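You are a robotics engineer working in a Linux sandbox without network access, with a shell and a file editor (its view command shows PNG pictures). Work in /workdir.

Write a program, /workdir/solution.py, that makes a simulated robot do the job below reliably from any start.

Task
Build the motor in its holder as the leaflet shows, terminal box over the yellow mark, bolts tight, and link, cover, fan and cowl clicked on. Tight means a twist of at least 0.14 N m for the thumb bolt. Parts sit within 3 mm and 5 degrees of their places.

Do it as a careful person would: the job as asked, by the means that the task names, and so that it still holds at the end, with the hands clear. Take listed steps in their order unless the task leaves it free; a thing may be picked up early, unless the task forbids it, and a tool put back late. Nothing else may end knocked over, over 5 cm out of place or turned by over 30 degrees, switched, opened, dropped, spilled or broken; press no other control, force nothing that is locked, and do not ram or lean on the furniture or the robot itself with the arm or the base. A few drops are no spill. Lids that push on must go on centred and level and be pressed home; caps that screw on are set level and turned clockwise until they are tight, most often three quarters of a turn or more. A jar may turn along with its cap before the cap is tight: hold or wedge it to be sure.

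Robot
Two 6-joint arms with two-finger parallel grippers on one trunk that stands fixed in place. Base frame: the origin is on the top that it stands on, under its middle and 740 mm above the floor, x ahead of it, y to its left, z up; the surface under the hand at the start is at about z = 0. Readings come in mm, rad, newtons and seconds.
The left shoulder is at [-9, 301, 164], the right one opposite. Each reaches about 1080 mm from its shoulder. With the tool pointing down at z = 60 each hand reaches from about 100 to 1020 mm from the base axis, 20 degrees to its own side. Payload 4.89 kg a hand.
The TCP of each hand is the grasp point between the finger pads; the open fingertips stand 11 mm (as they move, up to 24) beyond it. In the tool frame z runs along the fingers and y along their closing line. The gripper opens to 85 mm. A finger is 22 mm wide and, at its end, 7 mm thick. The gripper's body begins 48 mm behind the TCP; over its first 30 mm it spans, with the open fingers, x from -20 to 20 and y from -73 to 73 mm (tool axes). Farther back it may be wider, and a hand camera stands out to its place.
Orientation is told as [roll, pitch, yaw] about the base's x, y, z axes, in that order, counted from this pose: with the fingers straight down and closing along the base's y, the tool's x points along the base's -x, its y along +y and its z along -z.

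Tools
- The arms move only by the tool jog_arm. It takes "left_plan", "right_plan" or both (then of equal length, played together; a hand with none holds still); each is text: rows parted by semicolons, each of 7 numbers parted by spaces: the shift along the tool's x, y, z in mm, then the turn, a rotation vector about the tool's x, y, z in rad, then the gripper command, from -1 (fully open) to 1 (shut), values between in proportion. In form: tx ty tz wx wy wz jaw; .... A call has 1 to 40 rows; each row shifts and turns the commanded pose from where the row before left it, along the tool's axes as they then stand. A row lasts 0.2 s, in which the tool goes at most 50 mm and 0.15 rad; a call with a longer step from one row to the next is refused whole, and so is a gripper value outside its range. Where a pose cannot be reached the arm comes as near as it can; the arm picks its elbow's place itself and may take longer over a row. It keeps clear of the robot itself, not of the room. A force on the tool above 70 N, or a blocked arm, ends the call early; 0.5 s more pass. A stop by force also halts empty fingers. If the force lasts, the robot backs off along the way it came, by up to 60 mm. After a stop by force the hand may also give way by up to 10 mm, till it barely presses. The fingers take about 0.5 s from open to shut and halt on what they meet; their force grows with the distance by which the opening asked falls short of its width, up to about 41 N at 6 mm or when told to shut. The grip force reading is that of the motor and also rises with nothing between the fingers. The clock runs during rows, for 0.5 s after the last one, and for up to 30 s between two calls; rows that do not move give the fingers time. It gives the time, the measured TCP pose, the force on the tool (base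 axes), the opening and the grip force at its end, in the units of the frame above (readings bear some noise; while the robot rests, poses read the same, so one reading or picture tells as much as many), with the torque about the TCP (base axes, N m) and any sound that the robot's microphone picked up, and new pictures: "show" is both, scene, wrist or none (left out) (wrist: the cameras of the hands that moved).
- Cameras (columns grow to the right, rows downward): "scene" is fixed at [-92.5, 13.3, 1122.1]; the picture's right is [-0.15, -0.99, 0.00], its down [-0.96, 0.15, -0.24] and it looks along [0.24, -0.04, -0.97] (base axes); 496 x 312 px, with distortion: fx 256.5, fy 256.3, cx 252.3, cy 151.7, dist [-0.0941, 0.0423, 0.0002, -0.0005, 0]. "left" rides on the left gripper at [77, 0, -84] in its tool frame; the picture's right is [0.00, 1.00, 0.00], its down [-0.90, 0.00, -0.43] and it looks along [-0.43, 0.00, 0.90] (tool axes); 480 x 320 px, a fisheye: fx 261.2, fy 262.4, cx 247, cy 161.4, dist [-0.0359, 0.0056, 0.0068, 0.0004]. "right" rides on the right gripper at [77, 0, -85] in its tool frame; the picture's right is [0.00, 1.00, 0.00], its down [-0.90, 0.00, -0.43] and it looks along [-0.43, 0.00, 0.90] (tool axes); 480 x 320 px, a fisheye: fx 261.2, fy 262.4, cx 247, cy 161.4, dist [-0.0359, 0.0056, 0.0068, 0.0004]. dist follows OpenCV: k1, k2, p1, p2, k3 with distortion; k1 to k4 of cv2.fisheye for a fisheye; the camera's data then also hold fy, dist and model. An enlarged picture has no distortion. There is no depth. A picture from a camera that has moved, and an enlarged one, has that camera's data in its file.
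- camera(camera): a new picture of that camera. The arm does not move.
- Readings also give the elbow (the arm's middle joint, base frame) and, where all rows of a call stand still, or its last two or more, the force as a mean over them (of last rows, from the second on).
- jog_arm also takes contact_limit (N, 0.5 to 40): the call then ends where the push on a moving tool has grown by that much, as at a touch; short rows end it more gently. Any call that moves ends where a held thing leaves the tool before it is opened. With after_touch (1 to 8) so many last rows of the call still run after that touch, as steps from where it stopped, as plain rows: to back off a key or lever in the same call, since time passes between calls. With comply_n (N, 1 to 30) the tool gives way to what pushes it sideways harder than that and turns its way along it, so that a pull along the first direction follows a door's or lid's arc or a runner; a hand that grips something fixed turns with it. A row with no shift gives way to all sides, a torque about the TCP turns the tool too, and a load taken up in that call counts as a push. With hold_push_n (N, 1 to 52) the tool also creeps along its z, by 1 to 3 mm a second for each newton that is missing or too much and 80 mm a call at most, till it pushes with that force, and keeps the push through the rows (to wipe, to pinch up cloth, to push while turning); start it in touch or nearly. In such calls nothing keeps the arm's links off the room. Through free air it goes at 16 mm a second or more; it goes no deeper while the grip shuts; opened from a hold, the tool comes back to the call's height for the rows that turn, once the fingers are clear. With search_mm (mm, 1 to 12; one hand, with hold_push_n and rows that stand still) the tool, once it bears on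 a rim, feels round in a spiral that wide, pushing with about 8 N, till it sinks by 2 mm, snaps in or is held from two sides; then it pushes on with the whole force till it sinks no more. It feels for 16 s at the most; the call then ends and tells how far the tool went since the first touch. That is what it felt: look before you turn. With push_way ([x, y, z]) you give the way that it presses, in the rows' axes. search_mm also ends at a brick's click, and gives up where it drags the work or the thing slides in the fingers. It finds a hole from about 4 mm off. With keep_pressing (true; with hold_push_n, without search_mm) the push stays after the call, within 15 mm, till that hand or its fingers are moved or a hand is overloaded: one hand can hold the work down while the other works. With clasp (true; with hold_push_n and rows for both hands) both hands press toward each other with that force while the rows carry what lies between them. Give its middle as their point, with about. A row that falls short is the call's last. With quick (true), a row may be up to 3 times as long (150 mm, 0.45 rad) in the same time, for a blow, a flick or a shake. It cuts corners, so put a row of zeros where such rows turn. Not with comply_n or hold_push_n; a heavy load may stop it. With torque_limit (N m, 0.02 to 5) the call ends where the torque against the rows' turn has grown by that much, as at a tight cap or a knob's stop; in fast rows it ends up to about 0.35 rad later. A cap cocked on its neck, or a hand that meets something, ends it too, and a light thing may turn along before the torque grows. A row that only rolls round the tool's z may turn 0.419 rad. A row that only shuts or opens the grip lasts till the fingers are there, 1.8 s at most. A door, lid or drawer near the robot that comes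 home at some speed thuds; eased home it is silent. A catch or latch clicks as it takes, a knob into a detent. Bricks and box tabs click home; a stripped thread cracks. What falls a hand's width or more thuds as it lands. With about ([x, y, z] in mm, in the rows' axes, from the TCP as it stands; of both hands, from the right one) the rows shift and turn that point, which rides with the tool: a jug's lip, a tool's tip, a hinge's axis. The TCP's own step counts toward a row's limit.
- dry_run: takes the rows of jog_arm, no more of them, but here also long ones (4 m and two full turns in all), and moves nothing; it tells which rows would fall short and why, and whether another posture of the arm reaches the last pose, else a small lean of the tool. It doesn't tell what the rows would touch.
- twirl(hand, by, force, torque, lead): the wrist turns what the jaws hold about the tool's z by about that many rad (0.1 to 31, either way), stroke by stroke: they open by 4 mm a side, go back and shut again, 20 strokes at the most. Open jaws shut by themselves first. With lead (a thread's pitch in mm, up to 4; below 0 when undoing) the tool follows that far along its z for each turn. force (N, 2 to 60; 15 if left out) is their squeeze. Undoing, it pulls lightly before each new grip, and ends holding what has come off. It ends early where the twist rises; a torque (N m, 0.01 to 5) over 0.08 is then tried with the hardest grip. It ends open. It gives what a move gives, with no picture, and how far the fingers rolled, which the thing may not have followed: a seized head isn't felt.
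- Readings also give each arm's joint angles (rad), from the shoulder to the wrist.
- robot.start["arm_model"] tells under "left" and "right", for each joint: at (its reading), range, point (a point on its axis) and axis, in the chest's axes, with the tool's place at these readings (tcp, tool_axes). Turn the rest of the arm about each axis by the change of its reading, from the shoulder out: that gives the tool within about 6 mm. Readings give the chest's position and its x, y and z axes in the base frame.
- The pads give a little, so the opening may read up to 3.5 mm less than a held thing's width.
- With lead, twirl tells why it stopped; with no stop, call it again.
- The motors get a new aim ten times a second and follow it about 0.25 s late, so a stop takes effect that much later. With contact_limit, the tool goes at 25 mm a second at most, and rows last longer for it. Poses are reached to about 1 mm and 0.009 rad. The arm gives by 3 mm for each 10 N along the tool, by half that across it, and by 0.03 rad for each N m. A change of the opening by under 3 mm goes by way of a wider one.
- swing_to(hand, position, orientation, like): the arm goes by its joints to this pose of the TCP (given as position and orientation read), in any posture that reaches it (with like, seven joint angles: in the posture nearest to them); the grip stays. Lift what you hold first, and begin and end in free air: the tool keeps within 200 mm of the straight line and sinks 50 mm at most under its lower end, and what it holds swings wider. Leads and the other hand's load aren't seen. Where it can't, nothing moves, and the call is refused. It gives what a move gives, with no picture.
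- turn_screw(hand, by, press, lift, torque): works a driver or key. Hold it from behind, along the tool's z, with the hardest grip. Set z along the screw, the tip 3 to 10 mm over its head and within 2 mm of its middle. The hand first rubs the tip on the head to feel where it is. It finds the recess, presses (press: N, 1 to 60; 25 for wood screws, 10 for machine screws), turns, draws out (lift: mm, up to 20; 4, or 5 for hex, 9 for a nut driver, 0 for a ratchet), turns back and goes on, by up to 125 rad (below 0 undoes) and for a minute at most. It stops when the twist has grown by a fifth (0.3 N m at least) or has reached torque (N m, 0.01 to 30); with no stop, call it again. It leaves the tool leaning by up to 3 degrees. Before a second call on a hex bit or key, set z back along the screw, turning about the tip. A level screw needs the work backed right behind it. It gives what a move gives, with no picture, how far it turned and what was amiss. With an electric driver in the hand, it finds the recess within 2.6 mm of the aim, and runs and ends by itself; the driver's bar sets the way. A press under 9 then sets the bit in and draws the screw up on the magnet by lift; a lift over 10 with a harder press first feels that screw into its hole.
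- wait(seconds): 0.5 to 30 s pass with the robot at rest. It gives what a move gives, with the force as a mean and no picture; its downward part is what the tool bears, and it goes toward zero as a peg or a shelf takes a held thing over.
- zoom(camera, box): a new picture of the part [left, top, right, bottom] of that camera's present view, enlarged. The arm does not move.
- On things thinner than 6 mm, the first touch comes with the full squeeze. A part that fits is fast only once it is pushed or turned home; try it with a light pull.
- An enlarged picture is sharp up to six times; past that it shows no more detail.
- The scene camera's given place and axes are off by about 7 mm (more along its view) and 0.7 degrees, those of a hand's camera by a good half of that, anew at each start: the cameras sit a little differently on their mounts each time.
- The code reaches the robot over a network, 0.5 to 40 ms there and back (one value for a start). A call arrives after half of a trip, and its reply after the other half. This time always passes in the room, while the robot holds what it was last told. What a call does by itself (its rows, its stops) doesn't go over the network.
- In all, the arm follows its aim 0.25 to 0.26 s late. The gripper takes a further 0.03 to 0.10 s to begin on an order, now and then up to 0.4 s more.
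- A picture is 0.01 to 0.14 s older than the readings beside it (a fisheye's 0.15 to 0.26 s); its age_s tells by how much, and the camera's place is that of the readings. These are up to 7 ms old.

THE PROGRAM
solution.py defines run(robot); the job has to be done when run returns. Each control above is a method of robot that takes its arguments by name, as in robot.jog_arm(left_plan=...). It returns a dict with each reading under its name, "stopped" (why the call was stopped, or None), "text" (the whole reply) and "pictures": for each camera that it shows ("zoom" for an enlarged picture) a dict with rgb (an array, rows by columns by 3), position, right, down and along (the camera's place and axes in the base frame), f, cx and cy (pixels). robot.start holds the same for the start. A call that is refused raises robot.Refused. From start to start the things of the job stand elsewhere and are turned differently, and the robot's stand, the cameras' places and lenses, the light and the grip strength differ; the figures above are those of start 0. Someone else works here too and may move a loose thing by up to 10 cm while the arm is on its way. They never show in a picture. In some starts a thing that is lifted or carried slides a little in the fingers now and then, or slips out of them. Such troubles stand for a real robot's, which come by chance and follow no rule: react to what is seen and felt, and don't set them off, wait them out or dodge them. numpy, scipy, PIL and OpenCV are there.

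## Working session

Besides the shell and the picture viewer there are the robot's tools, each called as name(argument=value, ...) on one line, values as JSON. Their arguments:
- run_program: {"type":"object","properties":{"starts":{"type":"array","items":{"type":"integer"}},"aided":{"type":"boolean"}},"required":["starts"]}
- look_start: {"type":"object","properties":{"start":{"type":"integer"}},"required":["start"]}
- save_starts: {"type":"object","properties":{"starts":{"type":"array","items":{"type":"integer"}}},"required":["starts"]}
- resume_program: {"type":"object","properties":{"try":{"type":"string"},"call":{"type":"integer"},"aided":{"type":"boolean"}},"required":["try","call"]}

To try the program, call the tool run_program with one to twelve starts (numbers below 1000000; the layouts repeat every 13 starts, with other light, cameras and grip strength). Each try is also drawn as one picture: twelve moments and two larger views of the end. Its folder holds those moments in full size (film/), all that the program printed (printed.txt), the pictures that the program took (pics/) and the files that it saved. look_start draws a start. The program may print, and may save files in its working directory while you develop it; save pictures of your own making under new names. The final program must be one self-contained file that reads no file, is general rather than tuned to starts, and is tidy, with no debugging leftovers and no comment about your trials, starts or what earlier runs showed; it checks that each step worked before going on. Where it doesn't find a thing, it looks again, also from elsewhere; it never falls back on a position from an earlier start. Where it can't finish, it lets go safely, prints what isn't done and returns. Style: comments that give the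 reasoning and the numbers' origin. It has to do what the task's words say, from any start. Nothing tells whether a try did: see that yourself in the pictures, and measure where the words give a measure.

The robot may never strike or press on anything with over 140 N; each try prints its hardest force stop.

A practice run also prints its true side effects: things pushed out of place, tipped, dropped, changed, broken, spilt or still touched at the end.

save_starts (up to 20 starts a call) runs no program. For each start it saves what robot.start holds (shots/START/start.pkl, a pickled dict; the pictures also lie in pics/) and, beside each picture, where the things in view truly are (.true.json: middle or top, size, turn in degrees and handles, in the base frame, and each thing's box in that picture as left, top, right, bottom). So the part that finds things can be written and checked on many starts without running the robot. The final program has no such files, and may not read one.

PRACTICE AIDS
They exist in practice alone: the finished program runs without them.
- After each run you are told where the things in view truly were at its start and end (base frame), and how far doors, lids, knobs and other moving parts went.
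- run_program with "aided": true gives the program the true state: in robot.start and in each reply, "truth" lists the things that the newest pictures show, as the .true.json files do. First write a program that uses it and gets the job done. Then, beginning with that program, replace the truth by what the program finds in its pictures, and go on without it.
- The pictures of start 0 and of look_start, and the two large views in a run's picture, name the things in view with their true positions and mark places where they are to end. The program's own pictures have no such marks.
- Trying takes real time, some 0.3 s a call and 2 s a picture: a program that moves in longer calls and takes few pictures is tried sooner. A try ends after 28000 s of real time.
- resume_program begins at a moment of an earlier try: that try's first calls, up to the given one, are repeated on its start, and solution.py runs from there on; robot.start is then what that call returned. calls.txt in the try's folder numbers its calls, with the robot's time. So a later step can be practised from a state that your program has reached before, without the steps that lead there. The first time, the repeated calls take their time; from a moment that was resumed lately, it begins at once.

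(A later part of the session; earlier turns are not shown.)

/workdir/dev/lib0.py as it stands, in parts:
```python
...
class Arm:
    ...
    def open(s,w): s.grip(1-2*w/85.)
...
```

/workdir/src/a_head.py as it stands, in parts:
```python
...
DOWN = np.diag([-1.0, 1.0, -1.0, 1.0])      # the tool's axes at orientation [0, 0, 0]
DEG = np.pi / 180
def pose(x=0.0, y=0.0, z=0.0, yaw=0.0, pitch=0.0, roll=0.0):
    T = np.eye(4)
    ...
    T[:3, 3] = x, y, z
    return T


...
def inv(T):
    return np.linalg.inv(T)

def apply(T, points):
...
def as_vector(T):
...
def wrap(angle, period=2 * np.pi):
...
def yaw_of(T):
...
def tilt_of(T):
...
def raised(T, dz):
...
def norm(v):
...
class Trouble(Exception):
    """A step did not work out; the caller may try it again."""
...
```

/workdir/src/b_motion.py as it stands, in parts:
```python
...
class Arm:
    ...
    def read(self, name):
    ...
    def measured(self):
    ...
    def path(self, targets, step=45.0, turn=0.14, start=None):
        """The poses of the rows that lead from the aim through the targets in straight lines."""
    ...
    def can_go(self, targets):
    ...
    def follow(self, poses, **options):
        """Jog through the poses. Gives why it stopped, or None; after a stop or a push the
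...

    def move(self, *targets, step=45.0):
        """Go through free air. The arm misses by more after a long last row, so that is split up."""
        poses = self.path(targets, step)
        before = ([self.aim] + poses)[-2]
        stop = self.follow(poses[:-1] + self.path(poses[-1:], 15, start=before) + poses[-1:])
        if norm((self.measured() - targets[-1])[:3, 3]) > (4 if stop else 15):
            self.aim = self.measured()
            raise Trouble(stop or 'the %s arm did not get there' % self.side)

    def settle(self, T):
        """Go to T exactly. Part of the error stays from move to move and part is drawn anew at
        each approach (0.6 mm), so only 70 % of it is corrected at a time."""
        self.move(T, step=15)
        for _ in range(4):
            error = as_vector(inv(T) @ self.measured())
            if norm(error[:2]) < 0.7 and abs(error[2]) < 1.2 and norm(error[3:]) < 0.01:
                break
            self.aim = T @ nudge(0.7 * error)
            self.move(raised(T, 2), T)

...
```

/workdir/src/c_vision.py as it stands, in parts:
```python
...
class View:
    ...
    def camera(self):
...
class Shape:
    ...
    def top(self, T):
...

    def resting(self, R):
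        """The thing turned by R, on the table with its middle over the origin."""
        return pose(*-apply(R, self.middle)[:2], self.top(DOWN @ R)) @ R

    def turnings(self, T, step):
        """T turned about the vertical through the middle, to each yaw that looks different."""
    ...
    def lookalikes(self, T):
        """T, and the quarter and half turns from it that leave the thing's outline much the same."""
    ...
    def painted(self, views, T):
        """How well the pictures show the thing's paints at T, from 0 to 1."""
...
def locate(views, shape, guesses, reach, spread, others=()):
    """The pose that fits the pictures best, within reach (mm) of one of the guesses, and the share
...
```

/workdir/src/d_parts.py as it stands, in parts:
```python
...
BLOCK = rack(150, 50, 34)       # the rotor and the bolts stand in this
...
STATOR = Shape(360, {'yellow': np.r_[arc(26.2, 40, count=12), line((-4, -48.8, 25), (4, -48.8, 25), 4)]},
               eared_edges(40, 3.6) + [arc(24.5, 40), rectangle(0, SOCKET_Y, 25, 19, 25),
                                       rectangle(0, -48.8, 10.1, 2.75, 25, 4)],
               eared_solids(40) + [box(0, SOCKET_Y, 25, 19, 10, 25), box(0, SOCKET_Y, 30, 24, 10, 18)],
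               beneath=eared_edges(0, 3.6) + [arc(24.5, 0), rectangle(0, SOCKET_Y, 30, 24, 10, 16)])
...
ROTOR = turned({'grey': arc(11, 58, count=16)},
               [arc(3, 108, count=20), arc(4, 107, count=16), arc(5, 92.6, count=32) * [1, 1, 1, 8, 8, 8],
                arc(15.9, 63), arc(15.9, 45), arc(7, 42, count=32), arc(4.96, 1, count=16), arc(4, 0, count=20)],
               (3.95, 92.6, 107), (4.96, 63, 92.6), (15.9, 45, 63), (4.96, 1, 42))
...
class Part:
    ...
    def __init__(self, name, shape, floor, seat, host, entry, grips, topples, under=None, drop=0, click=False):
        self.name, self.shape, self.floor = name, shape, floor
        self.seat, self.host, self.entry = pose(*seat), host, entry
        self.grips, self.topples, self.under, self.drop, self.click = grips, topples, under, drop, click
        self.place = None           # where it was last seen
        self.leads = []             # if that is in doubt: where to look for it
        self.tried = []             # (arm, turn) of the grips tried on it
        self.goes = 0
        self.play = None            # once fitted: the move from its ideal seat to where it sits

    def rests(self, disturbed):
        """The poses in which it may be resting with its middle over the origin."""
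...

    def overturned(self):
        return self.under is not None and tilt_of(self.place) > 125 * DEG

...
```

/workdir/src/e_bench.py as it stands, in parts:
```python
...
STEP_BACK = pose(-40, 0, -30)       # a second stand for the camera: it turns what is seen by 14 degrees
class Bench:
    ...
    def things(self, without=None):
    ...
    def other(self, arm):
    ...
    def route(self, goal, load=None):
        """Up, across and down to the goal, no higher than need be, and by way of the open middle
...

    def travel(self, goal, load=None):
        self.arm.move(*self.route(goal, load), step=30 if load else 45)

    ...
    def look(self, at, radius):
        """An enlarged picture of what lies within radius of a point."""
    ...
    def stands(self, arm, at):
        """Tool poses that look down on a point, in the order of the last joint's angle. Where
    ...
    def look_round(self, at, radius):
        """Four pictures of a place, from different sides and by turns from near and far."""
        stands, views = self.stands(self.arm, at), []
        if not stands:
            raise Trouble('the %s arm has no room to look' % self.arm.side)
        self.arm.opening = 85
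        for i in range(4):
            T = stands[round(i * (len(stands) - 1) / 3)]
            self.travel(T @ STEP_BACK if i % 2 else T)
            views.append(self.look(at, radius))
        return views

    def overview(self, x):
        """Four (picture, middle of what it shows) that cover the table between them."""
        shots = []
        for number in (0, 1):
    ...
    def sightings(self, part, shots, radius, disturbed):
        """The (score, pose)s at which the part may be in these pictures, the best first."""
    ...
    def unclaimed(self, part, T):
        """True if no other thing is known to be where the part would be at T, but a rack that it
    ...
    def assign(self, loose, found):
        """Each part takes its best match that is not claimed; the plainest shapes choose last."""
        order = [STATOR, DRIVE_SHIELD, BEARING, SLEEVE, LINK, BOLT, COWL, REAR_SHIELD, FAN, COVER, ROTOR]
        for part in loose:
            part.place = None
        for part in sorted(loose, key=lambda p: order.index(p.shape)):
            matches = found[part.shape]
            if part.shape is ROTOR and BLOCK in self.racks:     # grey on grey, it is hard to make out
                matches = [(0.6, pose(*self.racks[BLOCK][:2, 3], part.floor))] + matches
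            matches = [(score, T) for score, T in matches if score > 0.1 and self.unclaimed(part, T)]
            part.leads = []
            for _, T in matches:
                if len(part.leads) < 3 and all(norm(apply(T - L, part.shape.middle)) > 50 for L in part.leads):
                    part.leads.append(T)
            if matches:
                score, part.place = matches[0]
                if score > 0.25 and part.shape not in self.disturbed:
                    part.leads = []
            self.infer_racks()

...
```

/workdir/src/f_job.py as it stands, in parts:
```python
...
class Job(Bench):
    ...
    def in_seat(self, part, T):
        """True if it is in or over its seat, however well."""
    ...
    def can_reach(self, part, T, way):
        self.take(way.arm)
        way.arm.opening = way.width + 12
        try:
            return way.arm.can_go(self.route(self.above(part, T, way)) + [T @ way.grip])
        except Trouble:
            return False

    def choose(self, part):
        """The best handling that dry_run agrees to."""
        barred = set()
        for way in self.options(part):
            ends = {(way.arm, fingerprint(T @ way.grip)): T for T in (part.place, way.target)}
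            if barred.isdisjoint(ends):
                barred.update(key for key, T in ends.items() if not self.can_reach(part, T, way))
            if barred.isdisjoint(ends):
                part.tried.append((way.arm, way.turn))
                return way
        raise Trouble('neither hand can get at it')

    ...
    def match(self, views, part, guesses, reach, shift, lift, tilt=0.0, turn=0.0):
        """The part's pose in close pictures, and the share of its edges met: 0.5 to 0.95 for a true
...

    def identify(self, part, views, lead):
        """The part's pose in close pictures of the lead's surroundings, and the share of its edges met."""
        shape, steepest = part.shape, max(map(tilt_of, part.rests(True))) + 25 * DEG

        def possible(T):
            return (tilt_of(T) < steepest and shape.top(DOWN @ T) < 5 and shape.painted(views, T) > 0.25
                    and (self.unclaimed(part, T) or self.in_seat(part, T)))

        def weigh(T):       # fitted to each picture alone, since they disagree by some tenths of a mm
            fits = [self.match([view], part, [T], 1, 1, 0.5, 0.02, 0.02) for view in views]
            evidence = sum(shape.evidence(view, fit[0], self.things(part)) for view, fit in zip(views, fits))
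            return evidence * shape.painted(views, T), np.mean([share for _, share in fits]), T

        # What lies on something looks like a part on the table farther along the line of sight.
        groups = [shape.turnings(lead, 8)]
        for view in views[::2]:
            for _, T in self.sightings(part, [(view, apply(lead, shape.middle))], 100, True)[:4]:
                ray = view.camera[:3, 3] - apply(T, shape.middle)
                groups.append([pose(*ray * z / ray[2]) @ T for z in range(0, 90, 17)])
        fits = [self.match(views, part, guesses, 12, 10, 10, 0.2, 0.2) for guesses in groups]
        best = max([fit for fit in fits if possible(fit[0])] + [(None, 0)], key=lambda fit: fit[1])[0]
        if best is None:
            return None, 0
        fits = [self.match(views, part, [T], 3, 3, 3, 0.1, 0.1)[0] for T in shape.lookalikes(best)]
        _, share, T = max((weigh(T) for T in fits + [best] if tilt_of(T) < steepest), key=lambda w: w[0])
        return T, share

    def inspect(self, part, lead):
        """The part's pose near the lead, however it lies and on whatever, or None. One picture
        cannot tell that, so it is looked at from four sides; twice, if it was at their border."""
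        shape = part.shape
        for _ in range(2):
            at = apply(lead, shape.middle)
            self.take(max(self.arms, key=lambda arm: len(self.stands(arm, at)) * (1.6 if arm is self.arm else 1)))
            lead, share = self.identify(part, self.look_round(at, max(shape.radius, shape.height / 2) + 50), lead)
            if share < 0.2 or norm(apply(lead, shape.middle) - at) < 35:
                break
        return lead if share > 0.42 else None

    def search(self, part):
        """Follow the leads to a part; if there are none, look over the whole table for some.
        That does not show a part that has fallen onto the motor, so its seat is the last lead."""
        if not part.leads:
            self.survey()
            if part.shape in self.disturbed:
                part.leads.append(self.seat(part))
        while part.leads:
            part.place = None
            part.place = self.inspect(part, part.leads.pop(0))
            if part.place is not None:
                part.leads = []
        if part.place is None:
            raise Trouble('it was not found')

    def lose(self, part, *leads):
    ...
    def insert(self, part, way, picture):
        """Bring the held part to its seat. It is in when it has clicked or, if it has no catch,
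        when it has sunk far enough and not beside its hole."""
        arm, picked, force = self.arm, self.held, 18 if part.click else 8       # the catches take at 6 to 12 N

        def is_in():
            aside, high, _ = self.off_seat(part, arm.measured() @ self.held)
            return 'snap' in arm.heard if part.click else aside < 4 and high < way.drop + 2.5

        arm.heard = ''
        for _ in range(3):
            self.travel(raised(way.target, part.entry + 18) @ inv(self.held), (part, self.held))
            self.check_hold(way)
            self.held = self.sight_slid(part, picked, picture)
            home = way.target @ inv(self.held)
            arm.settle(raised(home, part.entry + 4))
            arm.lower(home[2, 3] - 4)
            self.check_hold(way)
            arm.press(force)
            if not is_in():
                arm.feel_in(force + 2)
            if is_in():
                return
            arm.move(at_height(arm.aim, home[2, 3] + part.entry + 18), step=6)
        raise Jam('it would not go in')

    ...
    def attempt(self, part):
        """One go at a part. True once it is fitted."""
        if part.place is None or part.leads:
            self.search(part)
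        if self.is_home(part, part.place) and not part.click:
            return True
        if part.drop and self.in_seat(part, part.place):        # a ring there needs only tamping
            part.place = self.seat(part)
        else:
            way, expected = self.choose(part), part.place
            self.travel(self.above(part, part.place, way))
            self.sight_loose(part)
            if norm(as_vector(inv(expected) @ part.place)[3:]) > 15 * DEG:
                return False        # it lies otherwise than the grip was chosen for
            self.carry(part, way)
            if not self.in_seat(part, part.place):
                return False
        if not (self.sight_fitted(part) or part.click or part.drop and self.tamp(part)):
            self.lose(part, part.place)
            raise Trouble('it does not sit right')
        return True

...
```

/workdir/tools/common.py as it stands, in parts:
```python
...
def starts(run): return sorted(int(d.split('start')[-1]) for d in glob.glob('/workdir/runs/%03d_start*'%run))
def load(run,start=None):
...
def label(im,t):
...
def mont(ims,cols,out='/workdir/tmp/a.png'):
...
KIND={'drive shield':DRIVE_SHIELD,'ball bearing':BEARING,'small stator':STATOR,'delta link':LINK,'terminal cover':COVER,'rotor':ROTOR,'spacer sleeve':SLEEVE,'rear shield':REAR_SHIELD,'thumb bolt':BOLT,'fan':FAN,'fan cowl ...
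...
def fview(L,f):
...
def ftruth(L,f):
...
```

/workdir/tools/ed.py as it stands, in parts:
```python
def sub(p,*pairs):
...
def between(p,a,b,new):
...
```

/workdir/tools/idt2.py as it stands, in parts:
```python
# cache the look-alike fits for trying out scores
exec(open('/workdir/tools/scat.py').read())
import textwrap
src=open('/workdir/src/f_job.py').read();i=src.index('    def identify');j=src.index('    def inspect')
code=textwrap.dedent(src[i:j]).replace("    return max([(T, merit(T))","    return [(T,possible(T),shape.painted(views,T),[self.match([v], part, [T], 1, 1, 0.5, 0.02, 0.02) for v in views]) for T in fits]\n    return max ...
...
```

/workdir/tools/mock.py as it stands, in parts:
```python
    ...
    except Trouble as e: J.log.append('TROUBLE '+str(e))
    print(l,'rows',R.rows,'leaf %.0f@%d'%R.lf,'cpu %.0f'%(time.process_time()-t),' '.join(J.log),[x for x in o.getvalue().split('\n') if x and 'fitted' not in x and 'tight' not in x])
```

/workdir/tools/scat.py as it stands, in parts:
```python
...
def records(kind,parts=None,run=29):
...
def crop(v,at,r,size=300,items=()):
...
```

```bash
cd /workdir && cat tools/moves.py; export OMP_NUM_THREADS=1; for a in "25 13 stator" "25 16 stator" "25 19 bearing" "25 22 cowl" "27 15 stator" "27 26 link" "29 36 rear"; do echo == $a; timeout 100 python tools/moves.py $a | head -6 | cut -c1-250; done; for s in 025_start13 025_start16 025_start19 025_start22 027_start15; do grep -B3 "not where" runs/$s/out.txt | cut -c1-200; done
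```

```text
# moves.py run start name-substring [from to]: print truth whenever it changes
exec(open('/workdir/tools/common.py').read())
L=load(int(sys.argv[1]),int(sys.argv[2]));last=None
a,b=(int(sys.argv[4]),int(sys.argv[5])) if len(sys.argv)>4 else (0,9999)
for n,r in L.items():
    if 'truth' in r and a<=n<=b:
        s=[(t['name'][-7:],[int(c) for c in t['centre']],int(t['yaw']),t['tilt']) for t in r['truth'] if 'centre' in t and any(w in t['name'] for w in sys.argv[3].split(','))]
        if s!=last: print(n,r['name'][:4],str(s).replace(' ','').replace("'",''))
        last=s
== 25 13 stator
1 jog_ [(stator,[214,134,20],-71,0)]
60 jog_ [(stator,[270,123,20],-68,0)]
116 jog_ [(stator,[270,122,59],-68,0)]
117 jog_ [(stator,[186,-31,92],-90,0)]
119 jog_ [(stator,[186,-31,78],-90,0)]
120 jog_ [(stator,[186,-31,80],-90,0)]
== 25 16 stator
1 jog_ [(stator,[214,134,20],-64,0)]
81 jog_ [(stator,[291,123,20],-64,0)]
82 zoom [(stator,[293,122,20],-64,0)]
83 jog_ [(stator,[304,120,20],-64,0)]
114 jog_ [(stator,[304,120,20],-63,0)]
116 jog_ [(stator,[304,121,60],-63,0)]
== 25 19 bearing
1 jog_ [(bearing,[243,342,17],-87,0)]
8 jog_ [(bearing,[243,342,17],-87,0),(gplate,[243,342,9],-87,0)]
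9 zoom [(bearing,[191,340,17],-87,0),(bearing,[243,342,17],-87,0),(gplate,[243,342,9],-87,0)]
12 zoom [(bearing,[243,342,17],-87,0),(gplate,[243,342,9],-87,0)]
19 jog_ [(bearing,[243,342,17],-87,0)]
28 jog_ [(bearing,[243,342,17],-87,0),(gplate,[243,342,9],-87,0)]
== 25 22 cowl
1 jog_ [(ancowl,[185,-346,13],-84,0)]
385 jog_ [(ancowl,[124,-279,13],-84,0)]
435 jog_ [(ancowl,[124,-278,53],-84,0)]
436 jog_ [(ancowl,[150,-29,156],-84,0)]
438 jog_ [(ancowl,[149,-30,142],-84,0)]
440 jog_ [(ancowl,[148,-30,117],-84,0)]
== 27 15 stator
1 jog_ [(stator,[187,140,20],-55,0)]
90 jog_ [(stator,[128,145,20],-54,0)]
127 jog_ [(stator,[129,146,60],-54,0)]
128 jog_ [(stator,[185,-30,94],-90,0)]
130 jog_ [(stator,[185,-30,80],-90,0)]
131 jog_ [(stator,[186,-30,80],-90,0)]
== 27 26 link
1 jog_ []
9 zoom [(talink,[42,283,10],-116,0)]
10 zoom []
23 zoom [(talink,[42,283,10],-116,0)]
24 zoom []
146 zoom [(talink,[42,283,10],-116,0)]
== 29 36 rear
1 jog_ [(shield,[25,-142,13],-122,0)]
225 jog_ [(shield,[2,-214,13],-122,0)]
   #82 131s jog_a l [219.3, 141.1, 85.5] [0.0, 0.002, -1.747] F [-0.6, 0.5, -0.5] T [0.0, -0.02, 0.01] w 68.3 0.1  
   #83 zoom {'camera': 'left', 'box': [134, 61, 354, 282]}
  FIT #83 sight_loose STATOR share 0.17 mid [237.3 150.   20. ] tilt 0.0 yaw 14 d [17.3 10.  -0. ] cpu 0.7
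stator: it is not where it was seen
   #81 137s jog_a r [225.6, 144.0, 85.0] [0.0, 0.007, 1.569] F [0.0, 0.3, 0.8] T [0.03, 0.03, 0.01] w 68.4 0.1  
   #82 zoom {'camera': 'right', 'box': [133, 63, 356, 286]}
  FIT #82 sight_loose STATOR share 0.19 mid [238.3 143.   20. ] tilt 0.0 yaw 25 d [12.1 -0.8  0. ] cpu 0.7
stator: it is not where it was seen
   #241 332s jog_a r [194.1, 338.4, 72.5] [-0.004, 0.0, 2.62] F [-0.2, 0.8, -0.9] T [-0.02, 0.05, -0.01] w 38.3 0.0  
   #242 zoom {'camera': 'right', 'box': [193, 122, 295, 224]}
  FIT #242 sight_loose BEARING share 0.01 mid [175.9 335.5  17. ] tilt 0.0 yaw -0 d [-17.8  -2.    0. ] cpu 0.1
second bearing: it is not where it was seen
   #385 631s jog_a l [181.2, -349.9, 74.0] [0.0, 0.0, -2.622] F [-0.4, -0.2, -0.5] T [0.0, 0.01, 0.0] w 67.8 0.1  
   #386 zoom {'camera': 'left', 'box': [165, 99, 308, 243]}
  FIT #386 sight_loose COWL share 0.04 mid [ 162.3 -346.9   12.5] tilt 0.0 yaw 0 d [-18.9   0.6   0. ] cpu 0.1
cowl: it is not where it was seen
   #90 169s jog_a l [198.0, 145.2, 86.7] [-0.007, -0.002, 1.662] F [0.2, -0.3, 0.4] T [-0.03, 0.0, -0.06] w 68.5 0.1  
   #91 zoom {'camera': 'left', 'box': [139, 73, 354, 288]}
  FIT #91 sight_loose STATOR share 0.16 mid [207.6 145.9  19.5] tilt 0.2 yaw -135 d [10.1 -0.9 -0. ] cpu 0.7
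stator: it is not where it was seen
```

```bash
cd /workdir && export OMP_NUM_THREADS=1; timeout 100 python tools/moves.py 25 19 bearing,sleeve 180 260 | cut -c1-250 | head -40; cat > tmp/t.py <<'E'
exec(open('/workdir/tools/common.py').read())
# which things are ever moved other than by the robot?
for run in (22,23,24,25,27,29):
  for s in starts(run):
    L=load(run,s);first={};seen=set()
    for n,r in L.items():
        for t in r.get('truth',[]):
            if 'centre' not in t or t['name'] in KIND and t['name'] not in('drilled block','holder'):continue
            c=np.array(t['centre']);f=first.setdefault(t['name'],c)
            if norm(c-f)>8 and t['name'] not in seen: seen.add(t['name']);print(run,s,n,t['name'],f,c)
print(first.keys())
E
timeout 500 python tmp/t.py
```

```text
180 zoom [(sleeve,[295,345,18],-87,0),(bearing,[198,20,52],-76,0),(gplate,[243,342,9],-87,0)]
200 jog_ [(sleeve,[295,345,18],-87,0),(bearing,[198,20,52],-76,0)]
207 jog_ [(sleeve,[295,345,18],-87,0),(bearing,[198,20,52],-76,0),(gplate,[243,342,9],-87,0)]
210 jog_ [(sleeve,[295,345,18],-87,0),(bearing,[198,20,52],-79,0),(gplate,[243,342,9],-87,0)]
212 jog_ [(sleeve,[295,345,18],-87,0),(bearing,[198,19,52],-79,0),(gplate,[243,342,9],-87,0)]
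224 jog_ [(sleeve,[295,344,18],-87,0),(bearing,[198,19,52],-79,0),(gplate,[243,342,9],-87,0)]
226 jog_ [(sleeve,[294,344,58],-86,8),(bearing,[198,19,52],-79,0),(gplate,[246,341,34],-86,17)]
227 jog_ [(sleeve,[197,19,147],-85,11),(bearing,[198,19,52],-77,0),(gplate,[166,74,68],-109,52)]
229 jog_ [(sleeve,[196,19,133],-85,11),(bearing,[198,19,52],-77,0),(gplate,[166,74,68],-109,52)]
230 jog_ [(sleeve,[197,19,134],-85,12),(bearing,[198,19,52],-77,0),(gplate,[166,74,68],-109,52)]
231 jog_ [(sleeve,[198,20,104],-85,11),(bearing,[198,19,52],-77,0),(gplate,[151,84,58],-104,44)]
232 jog_ [(sleeve,[198,20,103],-85,11),(bearing,[198,19,52],-77,0),(gplate,[151,84,58],-104,44)]
233 jog_ [(sleeve,[198,19,103],-85,11),(bearing,[198,19,52],-77,0),(gplate,[151,84,58],-104,44)]
234 jog_ [(sleeve,[197,19,92],-82,7),(bearing,[198,19,52],-77,0),(gplate,[151,84,58],-104,43)]
235 jog_ [(sleeve,[199,19,83],-65,0),(bearing,[198,19,52],-77,0),(gplate,[150,88,58],-102,43)]
250 jog_ [(sleeve,[199,19,83],-65,0),(bearing,[198,19,52],-77,0)]
251 jog_ [(sleeve,[199,19,83],-65,0),(bearing,[198,19,52],-77,0),(gplate,[150,88,58],-102,43)]
255 jog_ [(sleeve,[199,19,83],-65,0),(bearing,[198,19,52],-77,0)]
258 jog_ [(sleeve,[199,19,83],-65,0),(bearing,[198,19,52],-77,0),(gplate,[150,88,58],-102,43)]
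259 zoom [(bearing,[-381,384,-727],-37,90),(sleeve,[199,19,83],-65,0),(bearing,[198,19,52],-77,0),(gplate,[150,88,58],-102,43)]
260 zoom [(sleeve,[199,19,83],-65,0),(bearing,[198,19,52],-77,0),(gplate,[150,88,58],-102,43)]
25 19 226 bearing plate [243. 342.   9.] [246. 341.  34.]
25 23 438 leaflet [508. -43. 133.] [548. -46. 140.]
29 33 251 leaflet [478. 138. 133.] [491. 133. 133.]
29 37 71 drilled block [  4. 207.  17.] [ 15. 202.  17.]
dict_keys(['bearing plate', 'drilled block', 'leaflet', 'safety goggles'])
```

```bash
cd /workdir && export OMP_NUM_THREADS=1 OPENBLAS_NUM_THREADS=1 && cat > tmp/t.py <<'E'
exec(open('/workdir/tools/ed.py').read())
between('f_job.py','    def identify(','    def inspect(','''    def identify(self, part, views, lead):
        """The part's pose in close pictures of the lead's surroundings, and the share of its edges met."""
        shape, steepest = part.shape, max(map(tilt_of, part.rests(True))) + 25 * DEG

        def fit(guesses, reach):        # what comes within 2.5 mm of the table rests on it
            T, share = self.match(views, part, guesses, reach, reach, reach, 0.15, 0.15)
            if -8 < shape.bottom(T) < 2.5:
                T, share = self.match(views, part, [raised(T, -shape.bottom(T))], 2, 2, 0, 0.05, 0.05)
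            return T, share

        def possible(T):
            return (tilt_of(T) < steepest and shape.bottom(T) > -3 and shape.painted(views, T) > 0.25
                    and (self.unclaimed(part, T) or self.in_seat(part, T)))

        def weigh(T):       # fitted to each picture alone, since they disagree by some tenths of a mm
            fits = [self.match([view], part, [T], 1, 1, 0.5, 0.02, 0.02) for view in views]
            evidence = sum(shape.evidence(view, at, self.things(part)) for view, (at, _) in zip(views, fits))
            return evidence * shape.painted(views, T), T, np.median([share for _, share in fits])

        # What lies on something looks like a part on the table farther along the line of sight.
        groups = [shape.turnings(lead, 8)]
        for view in views[::2]:
            for _, T in self.sightings(part, [(view, apply(lead, shape.middle))], 100, True)[:4]:
                ray = view.camera[:3, 3] - apply(T, shape.middle)
                groups.append([pose(*ray * z / ray[2]) @ T for z in range(0, 90, 17)])
        fits = [(T, share) for T, share in (fit(guesses, 12) for guesses in groups) if possible(T)]
        if not fits:
            return None, 0
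        # That tells where it is. How it lies is told by weighing all the ways against each other.
        best = max(fits, key=lambda found: found[1])[0]
        spot = pose(*apply(best, shape.middle)[:2], shape.bottom(best))
        groups = [[T] for T in shape.lookalikes(best)] + [shape.turnings(spot @ T, 10) for T in part.rests(True)[1:]]
        poses = [best] + [fit(guesses, 3)[0] for guesses in groups]
        return max((weigh(T) for T in poses if tilt_of(T) < steepest), key=lambda weighed: weighed[0])[1:]

''')
sub('c_vision.py','''    def resting(self, R):
        """The thing turned by R, on the table with its middle over the origin."""
        return pose(*-apply(R, self.middle)[:2], self.top(DOWN @ R)) @ R''','''    def bottom(self, T):
        return -self.top(DOWN @ T)

    def resting(self, R):
        """The thing turned by R, on the table with its middle over the origin."""
        return pose(*-apply(R, self.middle)[:2], -self.bottom(R)) @ R''')
sub('f_job.py','''            return 'snap' in arm.heard if part.click else aside < 4 and high < way.drop + 2.5
''','''            if part.click:
                return 'snap' in arm.heard and high < way.drop + 8
            return aside < 4 and high < way.drop + 2.5
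''','''It is in when it has clicked or, if it has no catch,
        when it has sunk far enough and not beside its hole."""''','''It is in when it has sunk far enough and has clicked
        or, if it has no catch, has not sunk beside its hole."""''',
'''        way.arm.opening = way.width + 12
        try:
            return way.arm.can_go(self.route(self.above(part, T, way)) + [T @ way.grip])
        except Trouble:
            return False
''','''        way.arm.opening = way.width + 12
        above = self.above(part, T, way)
        return self.can_travel(above, *way.arm.path([T @ way.grip], 6, start=above))
''','''        raise Trouble('neither hand can get at it')''','''        self.lose(part)     # it, or what seems to be in the way, may have been misjudged
        raise Trouble('neither hand can get at it')''',
'''            if norm(as_vector(inv(expected) @ part.place)[3:]) > 15 * DEG:
                return False        # it lies otherwise than the grip was chosen for''','''            turned = norm(as_vector(inv(expected) @ part.place)[3:]) > 15 * DEG
            if turned or not self.can_reach(part, part.place, way):
                return False        # it lies otherwise than the grip was chosen for''',
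'''            part.place = None
            part.place = self.inspect(part, part.leads.pop(0))
            if part.place is not None:
                part.leads = []
''','''            lead, part.place = part.leads.pop(0), None
            part.place = self.inspect(part, lead)
            if part.place is None:
                part.dead_ends.append(apply(lead, part.shape.middle))
            else:
                part.leads, part.dead_ends = [], []
''')
sub('d_parts.py','''        self.tried = []  ''','''        self.dead_ends = []         # points where it was looked for in vain
        self.tried = []  ''')
sub('e_bench.py','''    def travel(self, goal, load=None):''','''    def can_travel(self, goal, *onward):
        try:
            return self.arm.can_go(self.route(goal) + list(onward))
        except Trouble:
            return False

    def travel(self, goal, load=None):''',
'''        if not stands:
            raise Trouble('the %s arm has no room to look' % self.arm.side)
        self.arm.opening = 85
        for i in range(4):
            T = stands[round(i * (len(stands) - 1) / 3)]
            self.travel(T @ STEP_BACK if i % 2 else T)
            views.append(self.look(at, radius))
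        return views
''','''        self.arm.opening = 85
        for i in range(4) if stands else ():
            T = stands[round(i * (len(stands) - 1) / 3)] @ (STEP_BACK if i % 2 else pose())
            if self.can_travel(T):
                self.travel(T)
                views.append(self.look(at, radius))
        if len(views) < 2:
            raise Trouble('the %s arm has no room to look' % self.arm.side)
        return views
''','''        """Each part takes its best match that is not claimed; the plainest shapes choose last."""''','''        """Each part takes its best match that is not claimed. Those that may lie anyhow choose
        last, and so do the plainest shapes. A match counts half for each time it has misled."""''',
'''key=lambda p: order.index(p.shape)):
            matches = found[part.shape]
''','''key=lambda p: (p.shape in self.disturbed, order.index(p.shape))):
            matches = sorted(found[part.shape], key=lambda match: -match[0] / 2 ** part.misled(match[1]))
''','''            if part.shape is ROTOR and BLOCK in self.racks:     # grey on grey, it is hard to make out
''','''            if part.shape is ROTOR and BLOCK in self.racks and not part.dead_ends:      # grey on grey, it hardly shows
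''')
sub('d_parts.py','''    def overturned(self):''','''    def misled(self, T):
        return sum(norm(apply(T, self.shape.middle) - point) < 30 for point in self.dead_ends)

    def overturned(self):''')
between('b_motion.py','    def move(self','    def settle(','''    def move(self, *targets, step=45.0):
        """Go through free air. The arm misses by more after a long last row, so that is split up.
        Where the robot itself is in the way, the hand goes back as it came, lest it be trapped."""
        poses = [self.aim] + self.path(targets, step)
        stop = self.follow(poses[1:-1] + self.path(poses[-1:], 15, start=poses[-2]) + poses[-1:])
        misses = [norm(as_vector(inv(T) @ self.measured()) * [1, 1, 1, 80, 80, 80]) for T in poses]
        if misses[-1] > (4 if stop else 15):
            self.aim = self.measured()
            if stop == 'out of reach':
                self.follow(self.path(poses[np.argmin(misses)::-1], step))
            raise Trouble(stop or 'the %s arm did not get there' % self.side)

''')
E
python tmp/t.py
cat > tools/idt.py <<'E'
exec(open('/workdir/tools/scat.py').read())
src=open('/workdir/src/f_job.py').read();i=src.index('    def identify');j=src.index('    def inspect')
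import textwrap
code=textwrap.dedent(src[i:j]).replace("    return max((weigh","    self.dbg=sorted([weigh(T) for T in poses if tilt_of(T)<steepest],key=lambda x:-x[0]);return self.dbg[0][1:]\n    return max((weigh")
exec(code);Job.identify=identify
parts=[int(a) for a in sys.argv[1].split(',')];ims=[]
for J,d,vs in records('inspect',parts):
    p=J.parts[d['part']];t=d['truth'];t0=time.process_time()
    T,m=J.identify(p,vs,pose(*d['lead'][:2]))
    o='%d %-11s true %s'%(d['start'],p.name,t and (t['tilt'],int(t['centre'][2])))
    if T is not None:
        same=lambda A:norm(A[:3,2]-T[:3,2])<.5 and (not p.shape.period or abs(A[:3,0]@T[:3,0])>.8 and (p.shape.period==180 or A[:3,0]@T[:3,0]>0))
        mid=apply(T,p.shape.middle+[0,-12.5*(p.name=='stator'),0])
        o+=' share %.2f ev %.0f next %.0f tilt %.0f z%s err %s'%(m,J.dbg[0][0]/4,max([a for a,A,_ in J.dbg if not same(A)]+[-99])/4,tilt_of(T)/DEG,T[:2,2].round(1),t and (mid-t['centre']).round(1))
        if m>.2: ims.append(label(crop(vs[0],mid,1.25*max(p.shape.radius,p.shape.height/2),250,[(p.shape,T)]),'%d %.2f'%(d['start'],m)))
    print(o,'cpu %.0f'%(time.process_time()-t0),flush=True)
mont(ims,6,'/workdir/tmp/%s.png'%(sys.argv[2] if len(sys.argv)>2 else 'a'))
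E
(timeout 570 python tools/idt.py 5,6,9,11 a > tmp/i1.txt 2>&1 &  timeout 570 python tools/idt.py 3,4,12 b > tmp/i2.txt 2>&1; wait); sort -k2,2 -s tmp/i1.txt tmp/i2.txt
```

```text
27 cover       true (90, 15) share 0.76 ev 77 next 55 tilt 90 z[-1.  0.] err [-0.2 -0.4  0. ] cpu 27
28 cover       true (90, 15) share 0.65 ev 72 next 50 tilt 89 z[-0.8 -0.6] err [ 0.  -0.   0.2] cpu 29
31 cover       true (0, 13) share 0.83 ev 96 next 60 tilt 0 z[ 0. -0.] err [-0.2 -0.3 -0.7] cpu 36
32 cover       true (90, 15) share 0.70 ev 82 next 62 tilt 91 z[-0.3 -0.9] err [ 0.1 -0.1  0.1] cpu 30
33 cover       true (0, 13) share 0.79 ev 91 next 68 tilt 1 z[ 0. -0.] err [-0.2  0.2 -0.5] cpu 34
34 cover       true (90, 12) share 0.76 ev 103 next 87 tilt 90 z[ 0.3 -1. ] err [0.1 0.2 0.1] cpu 34
36 cover       true (146, 19) share 0.47 ev 33 next 32 tilt 179 z[0. 0.] err [ 2.1 -3.2 -6.3] cpu 27
27 cowl        true (0, 13) share 0.85 ev 205 next 43 tilt 1 z[-0.  0.] err [-0.1 -0.4 -0.2] cpu 13
28 cowl        true (180, 13) share 0.78 ev 168 next 83 tilt 180 z[-0. -0.] err [ 0.  -0.2 -0.3] cpu 14
31 cowl        true (90, 28) share 0.84 ev 140 next 92 tilt 90 z[ 0.4 -0.9] err [ 0.2  0.1 -0.1] cpu 13
32 cowl        true (180, 13) share 0.74 ev 158 next 73 tilt 180 z[-0. -0.] err [-0.3  0.7 -0.5] cpu 16
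33 cowl        true (180, 13) share 0.76 ev 170 next 79 tilt 180 z[-0. -0.] err [ 0.1  0.2 -0.4] cpu 13
27 fan         true (0, 9) share 0.96 ev 120 next 8 tilt 0 z[ 0. -0.] err [-0.4 -0.   0.1] cpu 12
28 fan         true (0, 9) share 0.96 ev 123 next -1 tilt 0 z[ 0. -0.] err [-0.7 -0.2  0.1] cpu 15
31 fan         true (0, 9) share 0.96 ev 120 next 46 tilt 0 z[-0.  0.] err [-0.3 -0.4  0. ] cpu 13
32 fan         true (0, 9) share 0.96 ev 121 next 1 tilt 0 z[-0. -0.] err [-0.5  0.7  0. ] cpu 13
33 fan         true (0, 9) share 0.96 ev 123 next 53 tilt 0 z[ 0. -0.] err [0.2 0.3 0. ] cpu 12
36 fan         true (0, 9) share 0.95 ev 118 next 42 tilt 0 z[-0.  0.] err [0.  0.2 0. ] cpu 13
37 fan         true (0, 9) share 0.96 ev 116 next 27 tilt 0 z[ 0. -0.] err [-0.3 -0.3  0. ] cpu 13
27 first bolt  true (84, 7) share 0.74 ev 77 next 19 tilt 84 z[0.8 0.6] err [0.1 0.3 0.2] cpu 11
28 first bolt  true (84, 7) share 0.76 ev 80 next 6 tilt 84 z[-0.4  0.9] err [-0.7 -0.2 -0.1] cpu 15
31 first bolt  true (84, 7) share 0.78 ev 81 next 16 tilt 84 z[ 0.4 -0.9] err [-0.3  0.5 -0.1] cpu 12
32 first bolt  true (84, 7) share 0.66 ev 57 next 8 tilt 84 z[0.7 0.8] err [ 1.1 -1.2  0.1] cpu 12
33 first bolt  true (84, 7) share 0.76 ev 80 next 16 tilt 84 z[-0.3 -0.9] err [0.4 0.7 0. ] cpu 12
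34 first bolt  true (84, 7) share 0.71 ev 60 next -0 tilt 85 z[-0.9  0.5] err [0.7 0.  0.3] cpu 12
36 first bolt  true (84, 7) share 0.75 ev 82 next 10 tilt 84 z[-0.7 -0.7] err [-0.6 -0.1  0. ] cpu 11
37 first bolt  true (84, 7) share 0.77 ev 81 next 9 tilt 84 z[0. 1.] err [-0.8 -0.1  0. ] cpu 12
27 link        true (90, 8) share 0.72 ev 85 next 48 tilt 90 z[0.3 1. ] err [-0.3  0.7  0. ] cpu 46
28 link        true (0, -730) cpu 8
31 link        true (90, 8) share 0.70 ev 75 next 43 tilt 91 z[0.4 0.9] err [0.  0.9 0.2] cpu 50
32 link        true (90, 8) share 0.66 ev 32 next 17 tilt 92 z[-1.   0.3] err [0.4 0.6 0.4] cpu 49
33 link        true (90, 8) share 0.69 ev 46 next 31 tilt 90 z[-0.4 -0.9] err [-0.3 -0.1  0.1] cpu 49
36 link        true (90, 11) share 0.65 ev 45 next 31 tilt 89 z[-1.  -0.1] err [-0.5  0.4 -0.1] cpu 44
27 rotor       true (90, 16) share 0.63 ev 137 next 96 tilt 90 z[ 0.1 -1. ] err [ 0.1 -0.3 -0.1] cpu 17
28 rotor       true (90, 16) share 0.61 ev 123 next 99 tilt 90 z[-0.7 -0.7] err [ 0.3  0.5 -0.1] cpu 19
31 rotor       true (90, 16) share 0.61 ev 124 next 99 tilt 89 z[-0.1  1. ] err [ 0.3 -0.  -0. ] cpu 19
32 rotor       true (90, 16) share 0.55 ev 110 next 71 tilt 90 z[0.2 1. ] err [-0.  -0.1 -0.1] cpu 20
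33 rotor       true (90, 16) share 0.59 ev 109 next 76 tilt 90 z[0.6 0.8] err [-0.4  0.7 -0.1] cpu 19
34 rotor       true (90, 16) share 0.54 ev 92 next 68 tilt 90 z[0.7 0.7] err [-0.2 -0.3 -0.1] cpu 19
36 rotor       true (90, 16) share 0.56 ev 102 next 80 tilt 90 z[0.4 0.9] err [-1.  -0.1 -0.1] cpu 18
37 rotor       true (90, 16) share 0.60 ev 120 next 68 tilt 90 z[0.5 0.8] err [-0.8 -0.2 -0.1] cpu 18
27 sleeve      true (0, 5) share 0.89 ev 58 next 7 tilt 0 z[-0.  0.] err [ 0.1 -0.7  0. ] cpu 10
28 sleeve      true (0, 5) share 0.87 ev 60 next 4 tilt 1 z[0. 0.] err [-0.3  0.4  0.1] cpu 12
31 sleeve      true (90, 7) share 0.72 ev 19 next 15 tilt 92 z[ 0.6 -0.8] err [-0.6  0.2  1.1] cpu 13
32 sleeve      true (0, 5) share 0.75 ev 45 next 4 tilt 1 z[-0. -0.] err [ 0.1 -0.2  0.1] cpu 14
33 sleeve      true (90, 7) share 0.67 ev 37 next 3 tilt 91 z[0.8 0.6] err [-0.1 -0.1  1. ] cpu 11
36 sleeve      true (90, 7) share 0.74 ev 38 next 34 tilt 92 z[-0.8  0.5] err [0.1 0.  1.1] cpu 12
37 sleeve      true (90, 7) share 0.65 ev 34 next 2 tilt 91 z[-0.9  0.3] err [ 0.2 -0.3  1. ] cpu 11
```

```bash
cd /workdir && export OMP_NUM_THREADS=1 OPENBLAS_NUM_THREADS=1 && cat > tools/refit.py <<'E'
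exec(open('/workdir/tools/common.py').read())
from multiprocessing import Pool
runs=[int(r) for r in sys.argv[1].split(',')];only=sys.argv[2].split(',') if sys.argv[2:] else None
def one(a):
    run,s=a;L=load(run,s);out=[];ref=None
    for f in fits(run,s):
        if not f['part'] or only and f['shape'] not in only or f['why'] not in('sight_loose','sight_fitted'):continue
        v=fview(L,f);sh=globals()[f['shape']]
        T,q=locate([v],sh,f['guesses'],f['reach'],f['spread'],[(globals()[a],P) for a,P in f['others']])
        t=ftruth(L,f)
        if not t:continue
        e=apply(T,[0,-12.5*(sh is STATOR),t['size'][2]/2])-t['centre']
        out.append((f['shape'],f['why'],'%d:%2d>%2d(%.1f,%.1f)%s'%(s,f['share']*100,q*100,norm(e[:2]),e[2],'' if not sh.period or abs(wrap(yaw_of(T)-t['yaw']*DEG,sh.period*DEG))<.1 else 'YAW')))
    return out
if __name__=='__main__':
    rows=collections.defaultdict(list)
    with Pool(2) as p:
        for out in p.map(one,[(r,s) for r in runs for s in starts(r)]):
            for a,b,c in out:rows[a,b].append(c)
    for k in sorted(rows):print(k[0][:6],k[1][6:10],' '.join(rows[k]))
E
timeout 570 python tools/refit.py 25,27 LINK,COVER,ROTOR,BOLT,SLEEVE,COWL
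```

```text
BOLT fitt 13:77>77(0.4,-0.5) 13:72>69(0.6,-0.5) 14:73>73(0.6,-0.5) 14:70>70(0.1,-0.5) 15:22>22(9.4,8.5) 15:22>20(6.2,8.5) 16:75>75(0.5,-0.5) 16:75>75(0.5,-0.5) 17:79>79(0.2,-0.5) 17:73>70(0.7,-0.5) 18:71>71(0.6,-0.5) 18:73>73(0.9,-0.5) 22:72>72(0.6,-0.5) 22:68>66(0.5,-0.5) 23:81>81(0.4,-0.5) 23:68>68(0.5,-0.5) 25:76>76(0.8,-0.5) 25:74>74(0.7,-0.5) 15:79>79(0.3,-0.5) 15:68>67(0.6,-0.5) 19:74>74(0.5,-0.5) 19:75>75(0.5,-0.5) 21:75>75(0.5,-0.5) 21:70>70(0.3,-0.5) 23:78>78(0.6,-0.5) 23:68>67(0.8,-0.5) 26:78>78(0.6,-0.5) 26:71>71(0.7,-0.5) 30:74>74(0.8,-0.5) 35:77>77(0.7,-0.5)
BOLT loos 13:81>82(0.1,0.5) 13:79>83(0.1,0.5) 14:75>76(0.2,0.5) 14:73>74(0.4,0.5) 15:81>85(0.6,0.5) 15:80>83(0.7,0.5) 16:82>84(0.3,0.5) 16:83>82(0.6,0.5) 17:81>84(0.2,0.5) 17:82>84(0.6,0.5) 18:74>78(1.1,0.5) 18:71>74(0.4,0.5) 22:76>76(0.2,0.5) 22:75>76(0.1,0.5) 23:83>84(0.2,0.5) 23:81>84(0.4,0.5) 25:80>85(0.6,0.5) 25:79>84(0.1,0.5) 15:81>82(0.6,0.5) 15:81>82(0.5,0.5) 19:80>81(0.9,0.5) 19:78>80(0.4,0.5) 21:79>80(0.3,0.5) 21:78>80(0.5,0.5) 23:81>82(0.6,0.5) 23:79>81(0.6,0.5) 26:78>81(0.1,0.5) 26:80>82(0.5,0.5) 30:76>75(0.7,0.5) 30:80>78(0.6,0.2) 30:70>70(214.9,-96.0) 30:31>28(233.1,-91.5) 30:47>41(214.9,-85.5) 30:30>30(262.3,-90.4) 30:30>31(234.5,-93.2) 30:56>47(1.1,-0.4) 35:80>85(0.2,0.5) 35:81>82(0.3,0.5)
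COVER fitt 13:78>73(0.9,-0.5) 14:73>77(0.4,-0.5) 15:74>84(0.9,-0.5) 16:78>78(0.6,-0.5) 17:85>74(0.6,-0.5) 18:76>76(0.3,-0.5) 19:77>75(0.3,-0.5) 22:71>76(0.9,-0.5) 23:87>78(0.5,-0.5) 25:79>69(1.0,-0.5) 15:73>81(0.5,-0.5) 19:78>77(0.5,-0.5) 21:83>80(0.5,-0.5) 23:71>86(0.5,-0.5) 26:66>84(0.1,-0.5) 29:78>75(0.3,-0.5) 30:92>79(0.3,-0.5) 35:34>31(1.9,-21.5)YAW
COVER loos 11:86>89(0.3,-0.5) 13:75>80(0.2,-0.5) 14:59>64(0.6,-0.5) 15:82>80(0.3,-0.5) 16:81>82(0.3,-0.5) 17:74>75(0.4,-0.5) 18:64>70(0.5,-0.5) 19:80>80(1.0,-0.5) 19:68>78(0.3,-0.5) 22:72>69(0.5,-0.5) 23:86>83(0.8,-0.5) 25:79>80(0.4,-0.5) 15:84>87(0.3,-0.5) 19:70>70(1.2,-0.5) 19:79>80(0.7,-0.5) 21:76>75(0.2,-0.5) 23:90>84(0.5,-0.5) 26:73>77(0.5,-0.5) 26:81>69(0.2,-0.5) 29:80>72(0.3,-0.5) 30:71>77(0.3,-0.5) 35:78>79(0.7,-0.5) 35:46>40(0.5,-1.2)YAW 35:84>73(0.4,0.5) 35:88>78(0.3,-0.7) 35:76>65(0.7,0.5) 35:69>58(0.7,-0.5)
COWL fitt 13:80>80(0.6,-0.0) 14:78>79(0.3,-0.0) 16:75>76(0.8,-0.0) 17:80>78(0.6,-0.0) 18:64>59(1.1,-0.0) 22:74>73(0.5,-0.0) 25:72>74(0.5,-0.0) 15:72>72(0.6,-0.0) 19:82>80(0.7,-0.0) 21:81>82(0.4,-0.0) 23:79>78(0.3,-0.0) 26:76>77(0.2,-0.0)
COWL loos 13:74>73(0.3,-0.5) 14:80>79(0.6,-0.5) 16:76>77(0.5,-0.5) 17:79>79(0.3,-0.5) 18:76>77(0.0,-0.5) 22: 3> 2(78.2,-0.5) 22:67>67(0.4,-0.0) 23:72>72(1.0,-0.5) 25:72>73(0.1,-0.5) 15:72>72(0.7,-0.5) 19:80>79(0.7,-0.5) 21:79>79(0.2,-0.5) 23:71>71(0.4,-0.5) 23:62>57(1.3,-1.0) 26:74>76(0.2,-0.5)
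LINK fitt 13:69>66(0.7,0.0) 14:67>62(1.2,0.0) 15:73>72(0.5,0.0) 16:77>69(0.7,0.0) 17:67>71(0.5,0.0) 18:77>74(1.0,0.0) 19:73>69(0.7,0.0) 22:73>67(1.1,0.0) 23:66>62(0.3,0.0) 25:75>76(0.3,0.0) 15:77>77(0.7,0.0) 19:72>74(1.1,0.0) 21:81>73(0.5,0.0) 23:69>64(0.6,0.0) 26:75>64(0.8,0.0) 29:79>63(0.5,0.0) 30:90>65(0.5,0.0) 35:74>72(0.9,0.0)
LINK loos 11:59>50(0.1,-0.0) 13:66>65(1.3,-0.0) 13:76>71(0.3,-0.0) 13:63>75(0.6,1.0) 14:75>71(0.6,-0.0) 14:95>95(85.8,48.0)YAW 14:49>49(88.4,48.0)YAW 14:50>50(88.3,48.0)YAW 14:61>60(0.8,-0.4) 14:73>74(1.0,0.0) 15:66>54(0.8,-0.0) 15:56>55(0.8,0.0) 15:77>73(0.4,0.0) 15:78>72(0.5,-0.0) 16:71>71(0.5,0.0) 17:77>71(0.0,-0.0) 18:77>73(0.8,-0.0) 19:72>75(0.2,0.0) 22:65>70(0.9,0.0) 23:78>66(0.2,-0.0) 25:83>69(0.2,-0.0) 15:58>56(0.6,-0.0) 15:54>56(0.6,0.0) 15:55>55(0.9,0.0) 15:56>58(0.9,0.0) 15:79>73(0.2,0.0) 15:78>72(0.5,-0.0) 19:77>75(0.6,-0.0) 21:58>60(1.2,0.0) 21:80>73(0.2,-0.0) 23:80>66(0.4,0.0) 26:66>68(0.9,0.0) 26:75>68(0.4,-0.0) 26:16>15(44.1,0.2)YAW 26:64>76(1.0,-0.3) 29:69>71(0.7,0.0) 30:84>78(0.4,-0.0) 35:70>74(0.9,0.0)
ROTOR fitt 13:80>76(0.4,0.0) 14:74>72(0.8,0.0) 15:74>68(0.4,0.0) 16:75>72(0.6,0.0) 17:75>72(0.3,-0.0) 18:72>65(0.7,-0.0) 19:77>69(0.7,0.0) 22:75>71(0.2,0.0) 23:72>65(0.4,-0.0) 25:74>68(0.2,-0.0) 15:75>68(0.5,-0.0) 19:62>56(0.5,-0.0) 21:71>67(0.4,0.0) 23:69>67(0.7,0.0) 26:64>61(0.5,-0.0) 30:71>63(0.3,-0.0) 35:74>68(0.4,0.0)
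ROTOR loos 13:83>81(0.5,0.0) 14:81>78(0.7,-0.0) 15:72>69(0.3,0.0) 16:84>83(1.1,-0.0) 17:88>85(0.4,0.0) 18:82>79(0.9,0.0) 19:88>86(0.8,-0.0) 22:81>79(1.0,0.0) 23:63>61(0.4,-0.0) 25:86>83(0.5,-0.0) 15:68>65(0.4,-0.0) 19:61>58(0.4,-0.0) 21:64>62(0.1,0.0) 23:66>65(0.3,-0.0) 26:64>60(0.3,-0.0) 29:83>81(0.6,0.0) 30:87>84(0.6,-0.0) 35:82>80(0.4,-0.0)
SLEEVE fitt 13:94>94(0.3,1.2) 14:94>94(0.5,-0.2) 15:95>95(0.7,-0.0) 16:97>97(0.5,-0.2) 17:95>95(0.5,-0.1) 18:86>86(0.7,1.5) 19:95>93(0.5,0.8) 22:94>94(1.0,1.2) 23:95>95(0.3,-0.1) 25:94>94(0.6,1.0) 15:96>96(0.6,-0.2) 19:92>92(0.8,0.0) 21:94>94(0.2,-0.2) 23:96>96(0.9,1.0) 26:94>94(0.6,-0.0) 30:96>96(0.3,-0.3) 35:95>95(0.8,0.9)
SLEEVE loos 13:78>78(0.5,-0.0) 14:71>71(0.8,-0.0) 15:76>76(0.6,-0.0) 16:93>93(0.3,-0.0) 17:91>91(0.5,-0.0) 18:90>90(0.4,0.0) 19:88>88(0.5,-0.0) 22:87>87(0.1,0.0) 23:83>83(0.3,0.0) 25:86>86(0.4,0.0) 15:78>78(0.1,0.0) 19:76>76(0.5,0.0) 21:80>80(0.8,0.0) 23:78>78(0.3,-0.0) 26:80>80(0.6,0.0) 30:91>91(0.7,-0.0) 35:92>92(0.4,0.0) 35:88>88(0.5,-0.3)
```

```bash
cd /workdir && export OMP_NUM_THREADS=1 OPENBLAS_NUM_THREADS=1 && timeout 570 python tmp/det.py
```

```text
Traceback (most recent call last):
  File "/workdir/tmp/det.py", line 15, in <module>
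    pickle.dump(R,open('/workdir/tmp/det.pkl','wb'));print('cpu',R[0][3])
                                                                 ~~~~^^^
TypeError: 'NoneType' object is not subscriptable
```

```bash
cd /workdir && cat -A tmp/det.py | sed -n 1,16p | cut -c1-170; python -c "
import pickle;R=pickle.load(open('tmp/det.pkl','rb'));print([type(r) for r in R])"
```

```text
exec(open('/workdir/tools/common.py').read())$
from multiprocessing import Pool$
MID=[(x,y*s) for s in (-1,1) for y in (70,-270) for x in (70,310)]$
def one(s):$
    L=load(21,s);V=[vw(r) for r in L.values() if r['name']=='zoom']$
    th={(t['name'],tuple(t['centre'])):t for r in L.values() for t in r.get('truth',[])}$
    th.update({(t['name'],tuple(t['centre'])):t for t in truth0(s)})$
    out={k:[] for k in KIND};t=time.process_time()$
    for i,(v,m) in enumerate(zip(V,MID)):$
        for k,sh in KIND.items(): out[k]+=[(a,T,i) for a,T in candidates(v,m,230,sh,pose(z=FLOOR.get(k,0)))]$
    return s,out,list(th.values()),time.process_time()-t$
if __name__=='__main__':$
    cv2.setNumThreads(1)$
    with Pool(2) as p:R=p.map(one,starts(21))$
    pickle.dump(R,open('/workdir/tmp/det.pkl','wb'));print('cpu',R[0][3])$
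    for k in KIND:$
[<class 'NoneType'>, <class 'NoneType'>, <class 'NoneType'>, <class 'NoneType'>, <class 'NoneType'>, <class 'NoneType'>]
```

```bash
cd /workdir && export OMP_NUM_THREADS=1 OPENBLAS_NUM_THREADS=1 && sed -i "s/^MID=/KIND.pop('drilled block');MID=/" tmp/det.py && timeout 570 python tmp/det.py
```

```text
cpu 17.187834951
drive shield   51/15  45/13  43/13  46/12  42/18  50/14  53/14  55/14  42/14  41/36! 38/14  43/37!
ball bearing   69/22  65/17  66/20  66/21  67/19  69/21  41/21  68/20  68/21  66/19  67/19  67/17 
small stator   41/ 8  32/10  24/ 6  39/ 8  28/ 7  34/ 6  29/ 6  40/ 6  36/10  54/ 9  45/ 8  31/ 8 
delta link     35/28  45/31  42/28  43/31  42/30  46/28  46/23  47/27  41/32  38/28  48/28  44/28 
terminal cover 46/37! 58/38  58/38  55/35  52/35  56/37  64/36  47/42! 55/39  53/35  69/43  53/32 
rotor          33/33! 28/38! 29/34! 26/41! 36/33! 29/32! 29/36! 30/32! 30/36! 26/32!  0/33! 33/35!
spacer sleeve  62/37  61/42  66/25  67/40  63/32  62/37  57/29  59/32  62/43  63/42  61/33  61/35 
rear shield    51/45! 45/32  52/34  41/33  48/34  42/36! 51/35  52/43! 51/36  49/36  44/46! 41/33!
thumb bolt     56/45! 55/36  55/36  56/40  61/39  56/35  56/36  56/35  57/31  52/30  57/32  56/36 
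fan            67/55! 67/48  66/52  62/48  65/47  59/48! 64/50  58/51! 65/44  60/54! 61/48  64/51 
fan cowl       38/32! 42/34  42/34! 39/29  38/33! 40/33! 39/32! 37/34! 43/31  38/35! 41/31  43/32 
holder         66/28  68/29  66/28  66/28  67/28  67/28  64/27  66/27  67/32  66/28  68/28  67/28 
```

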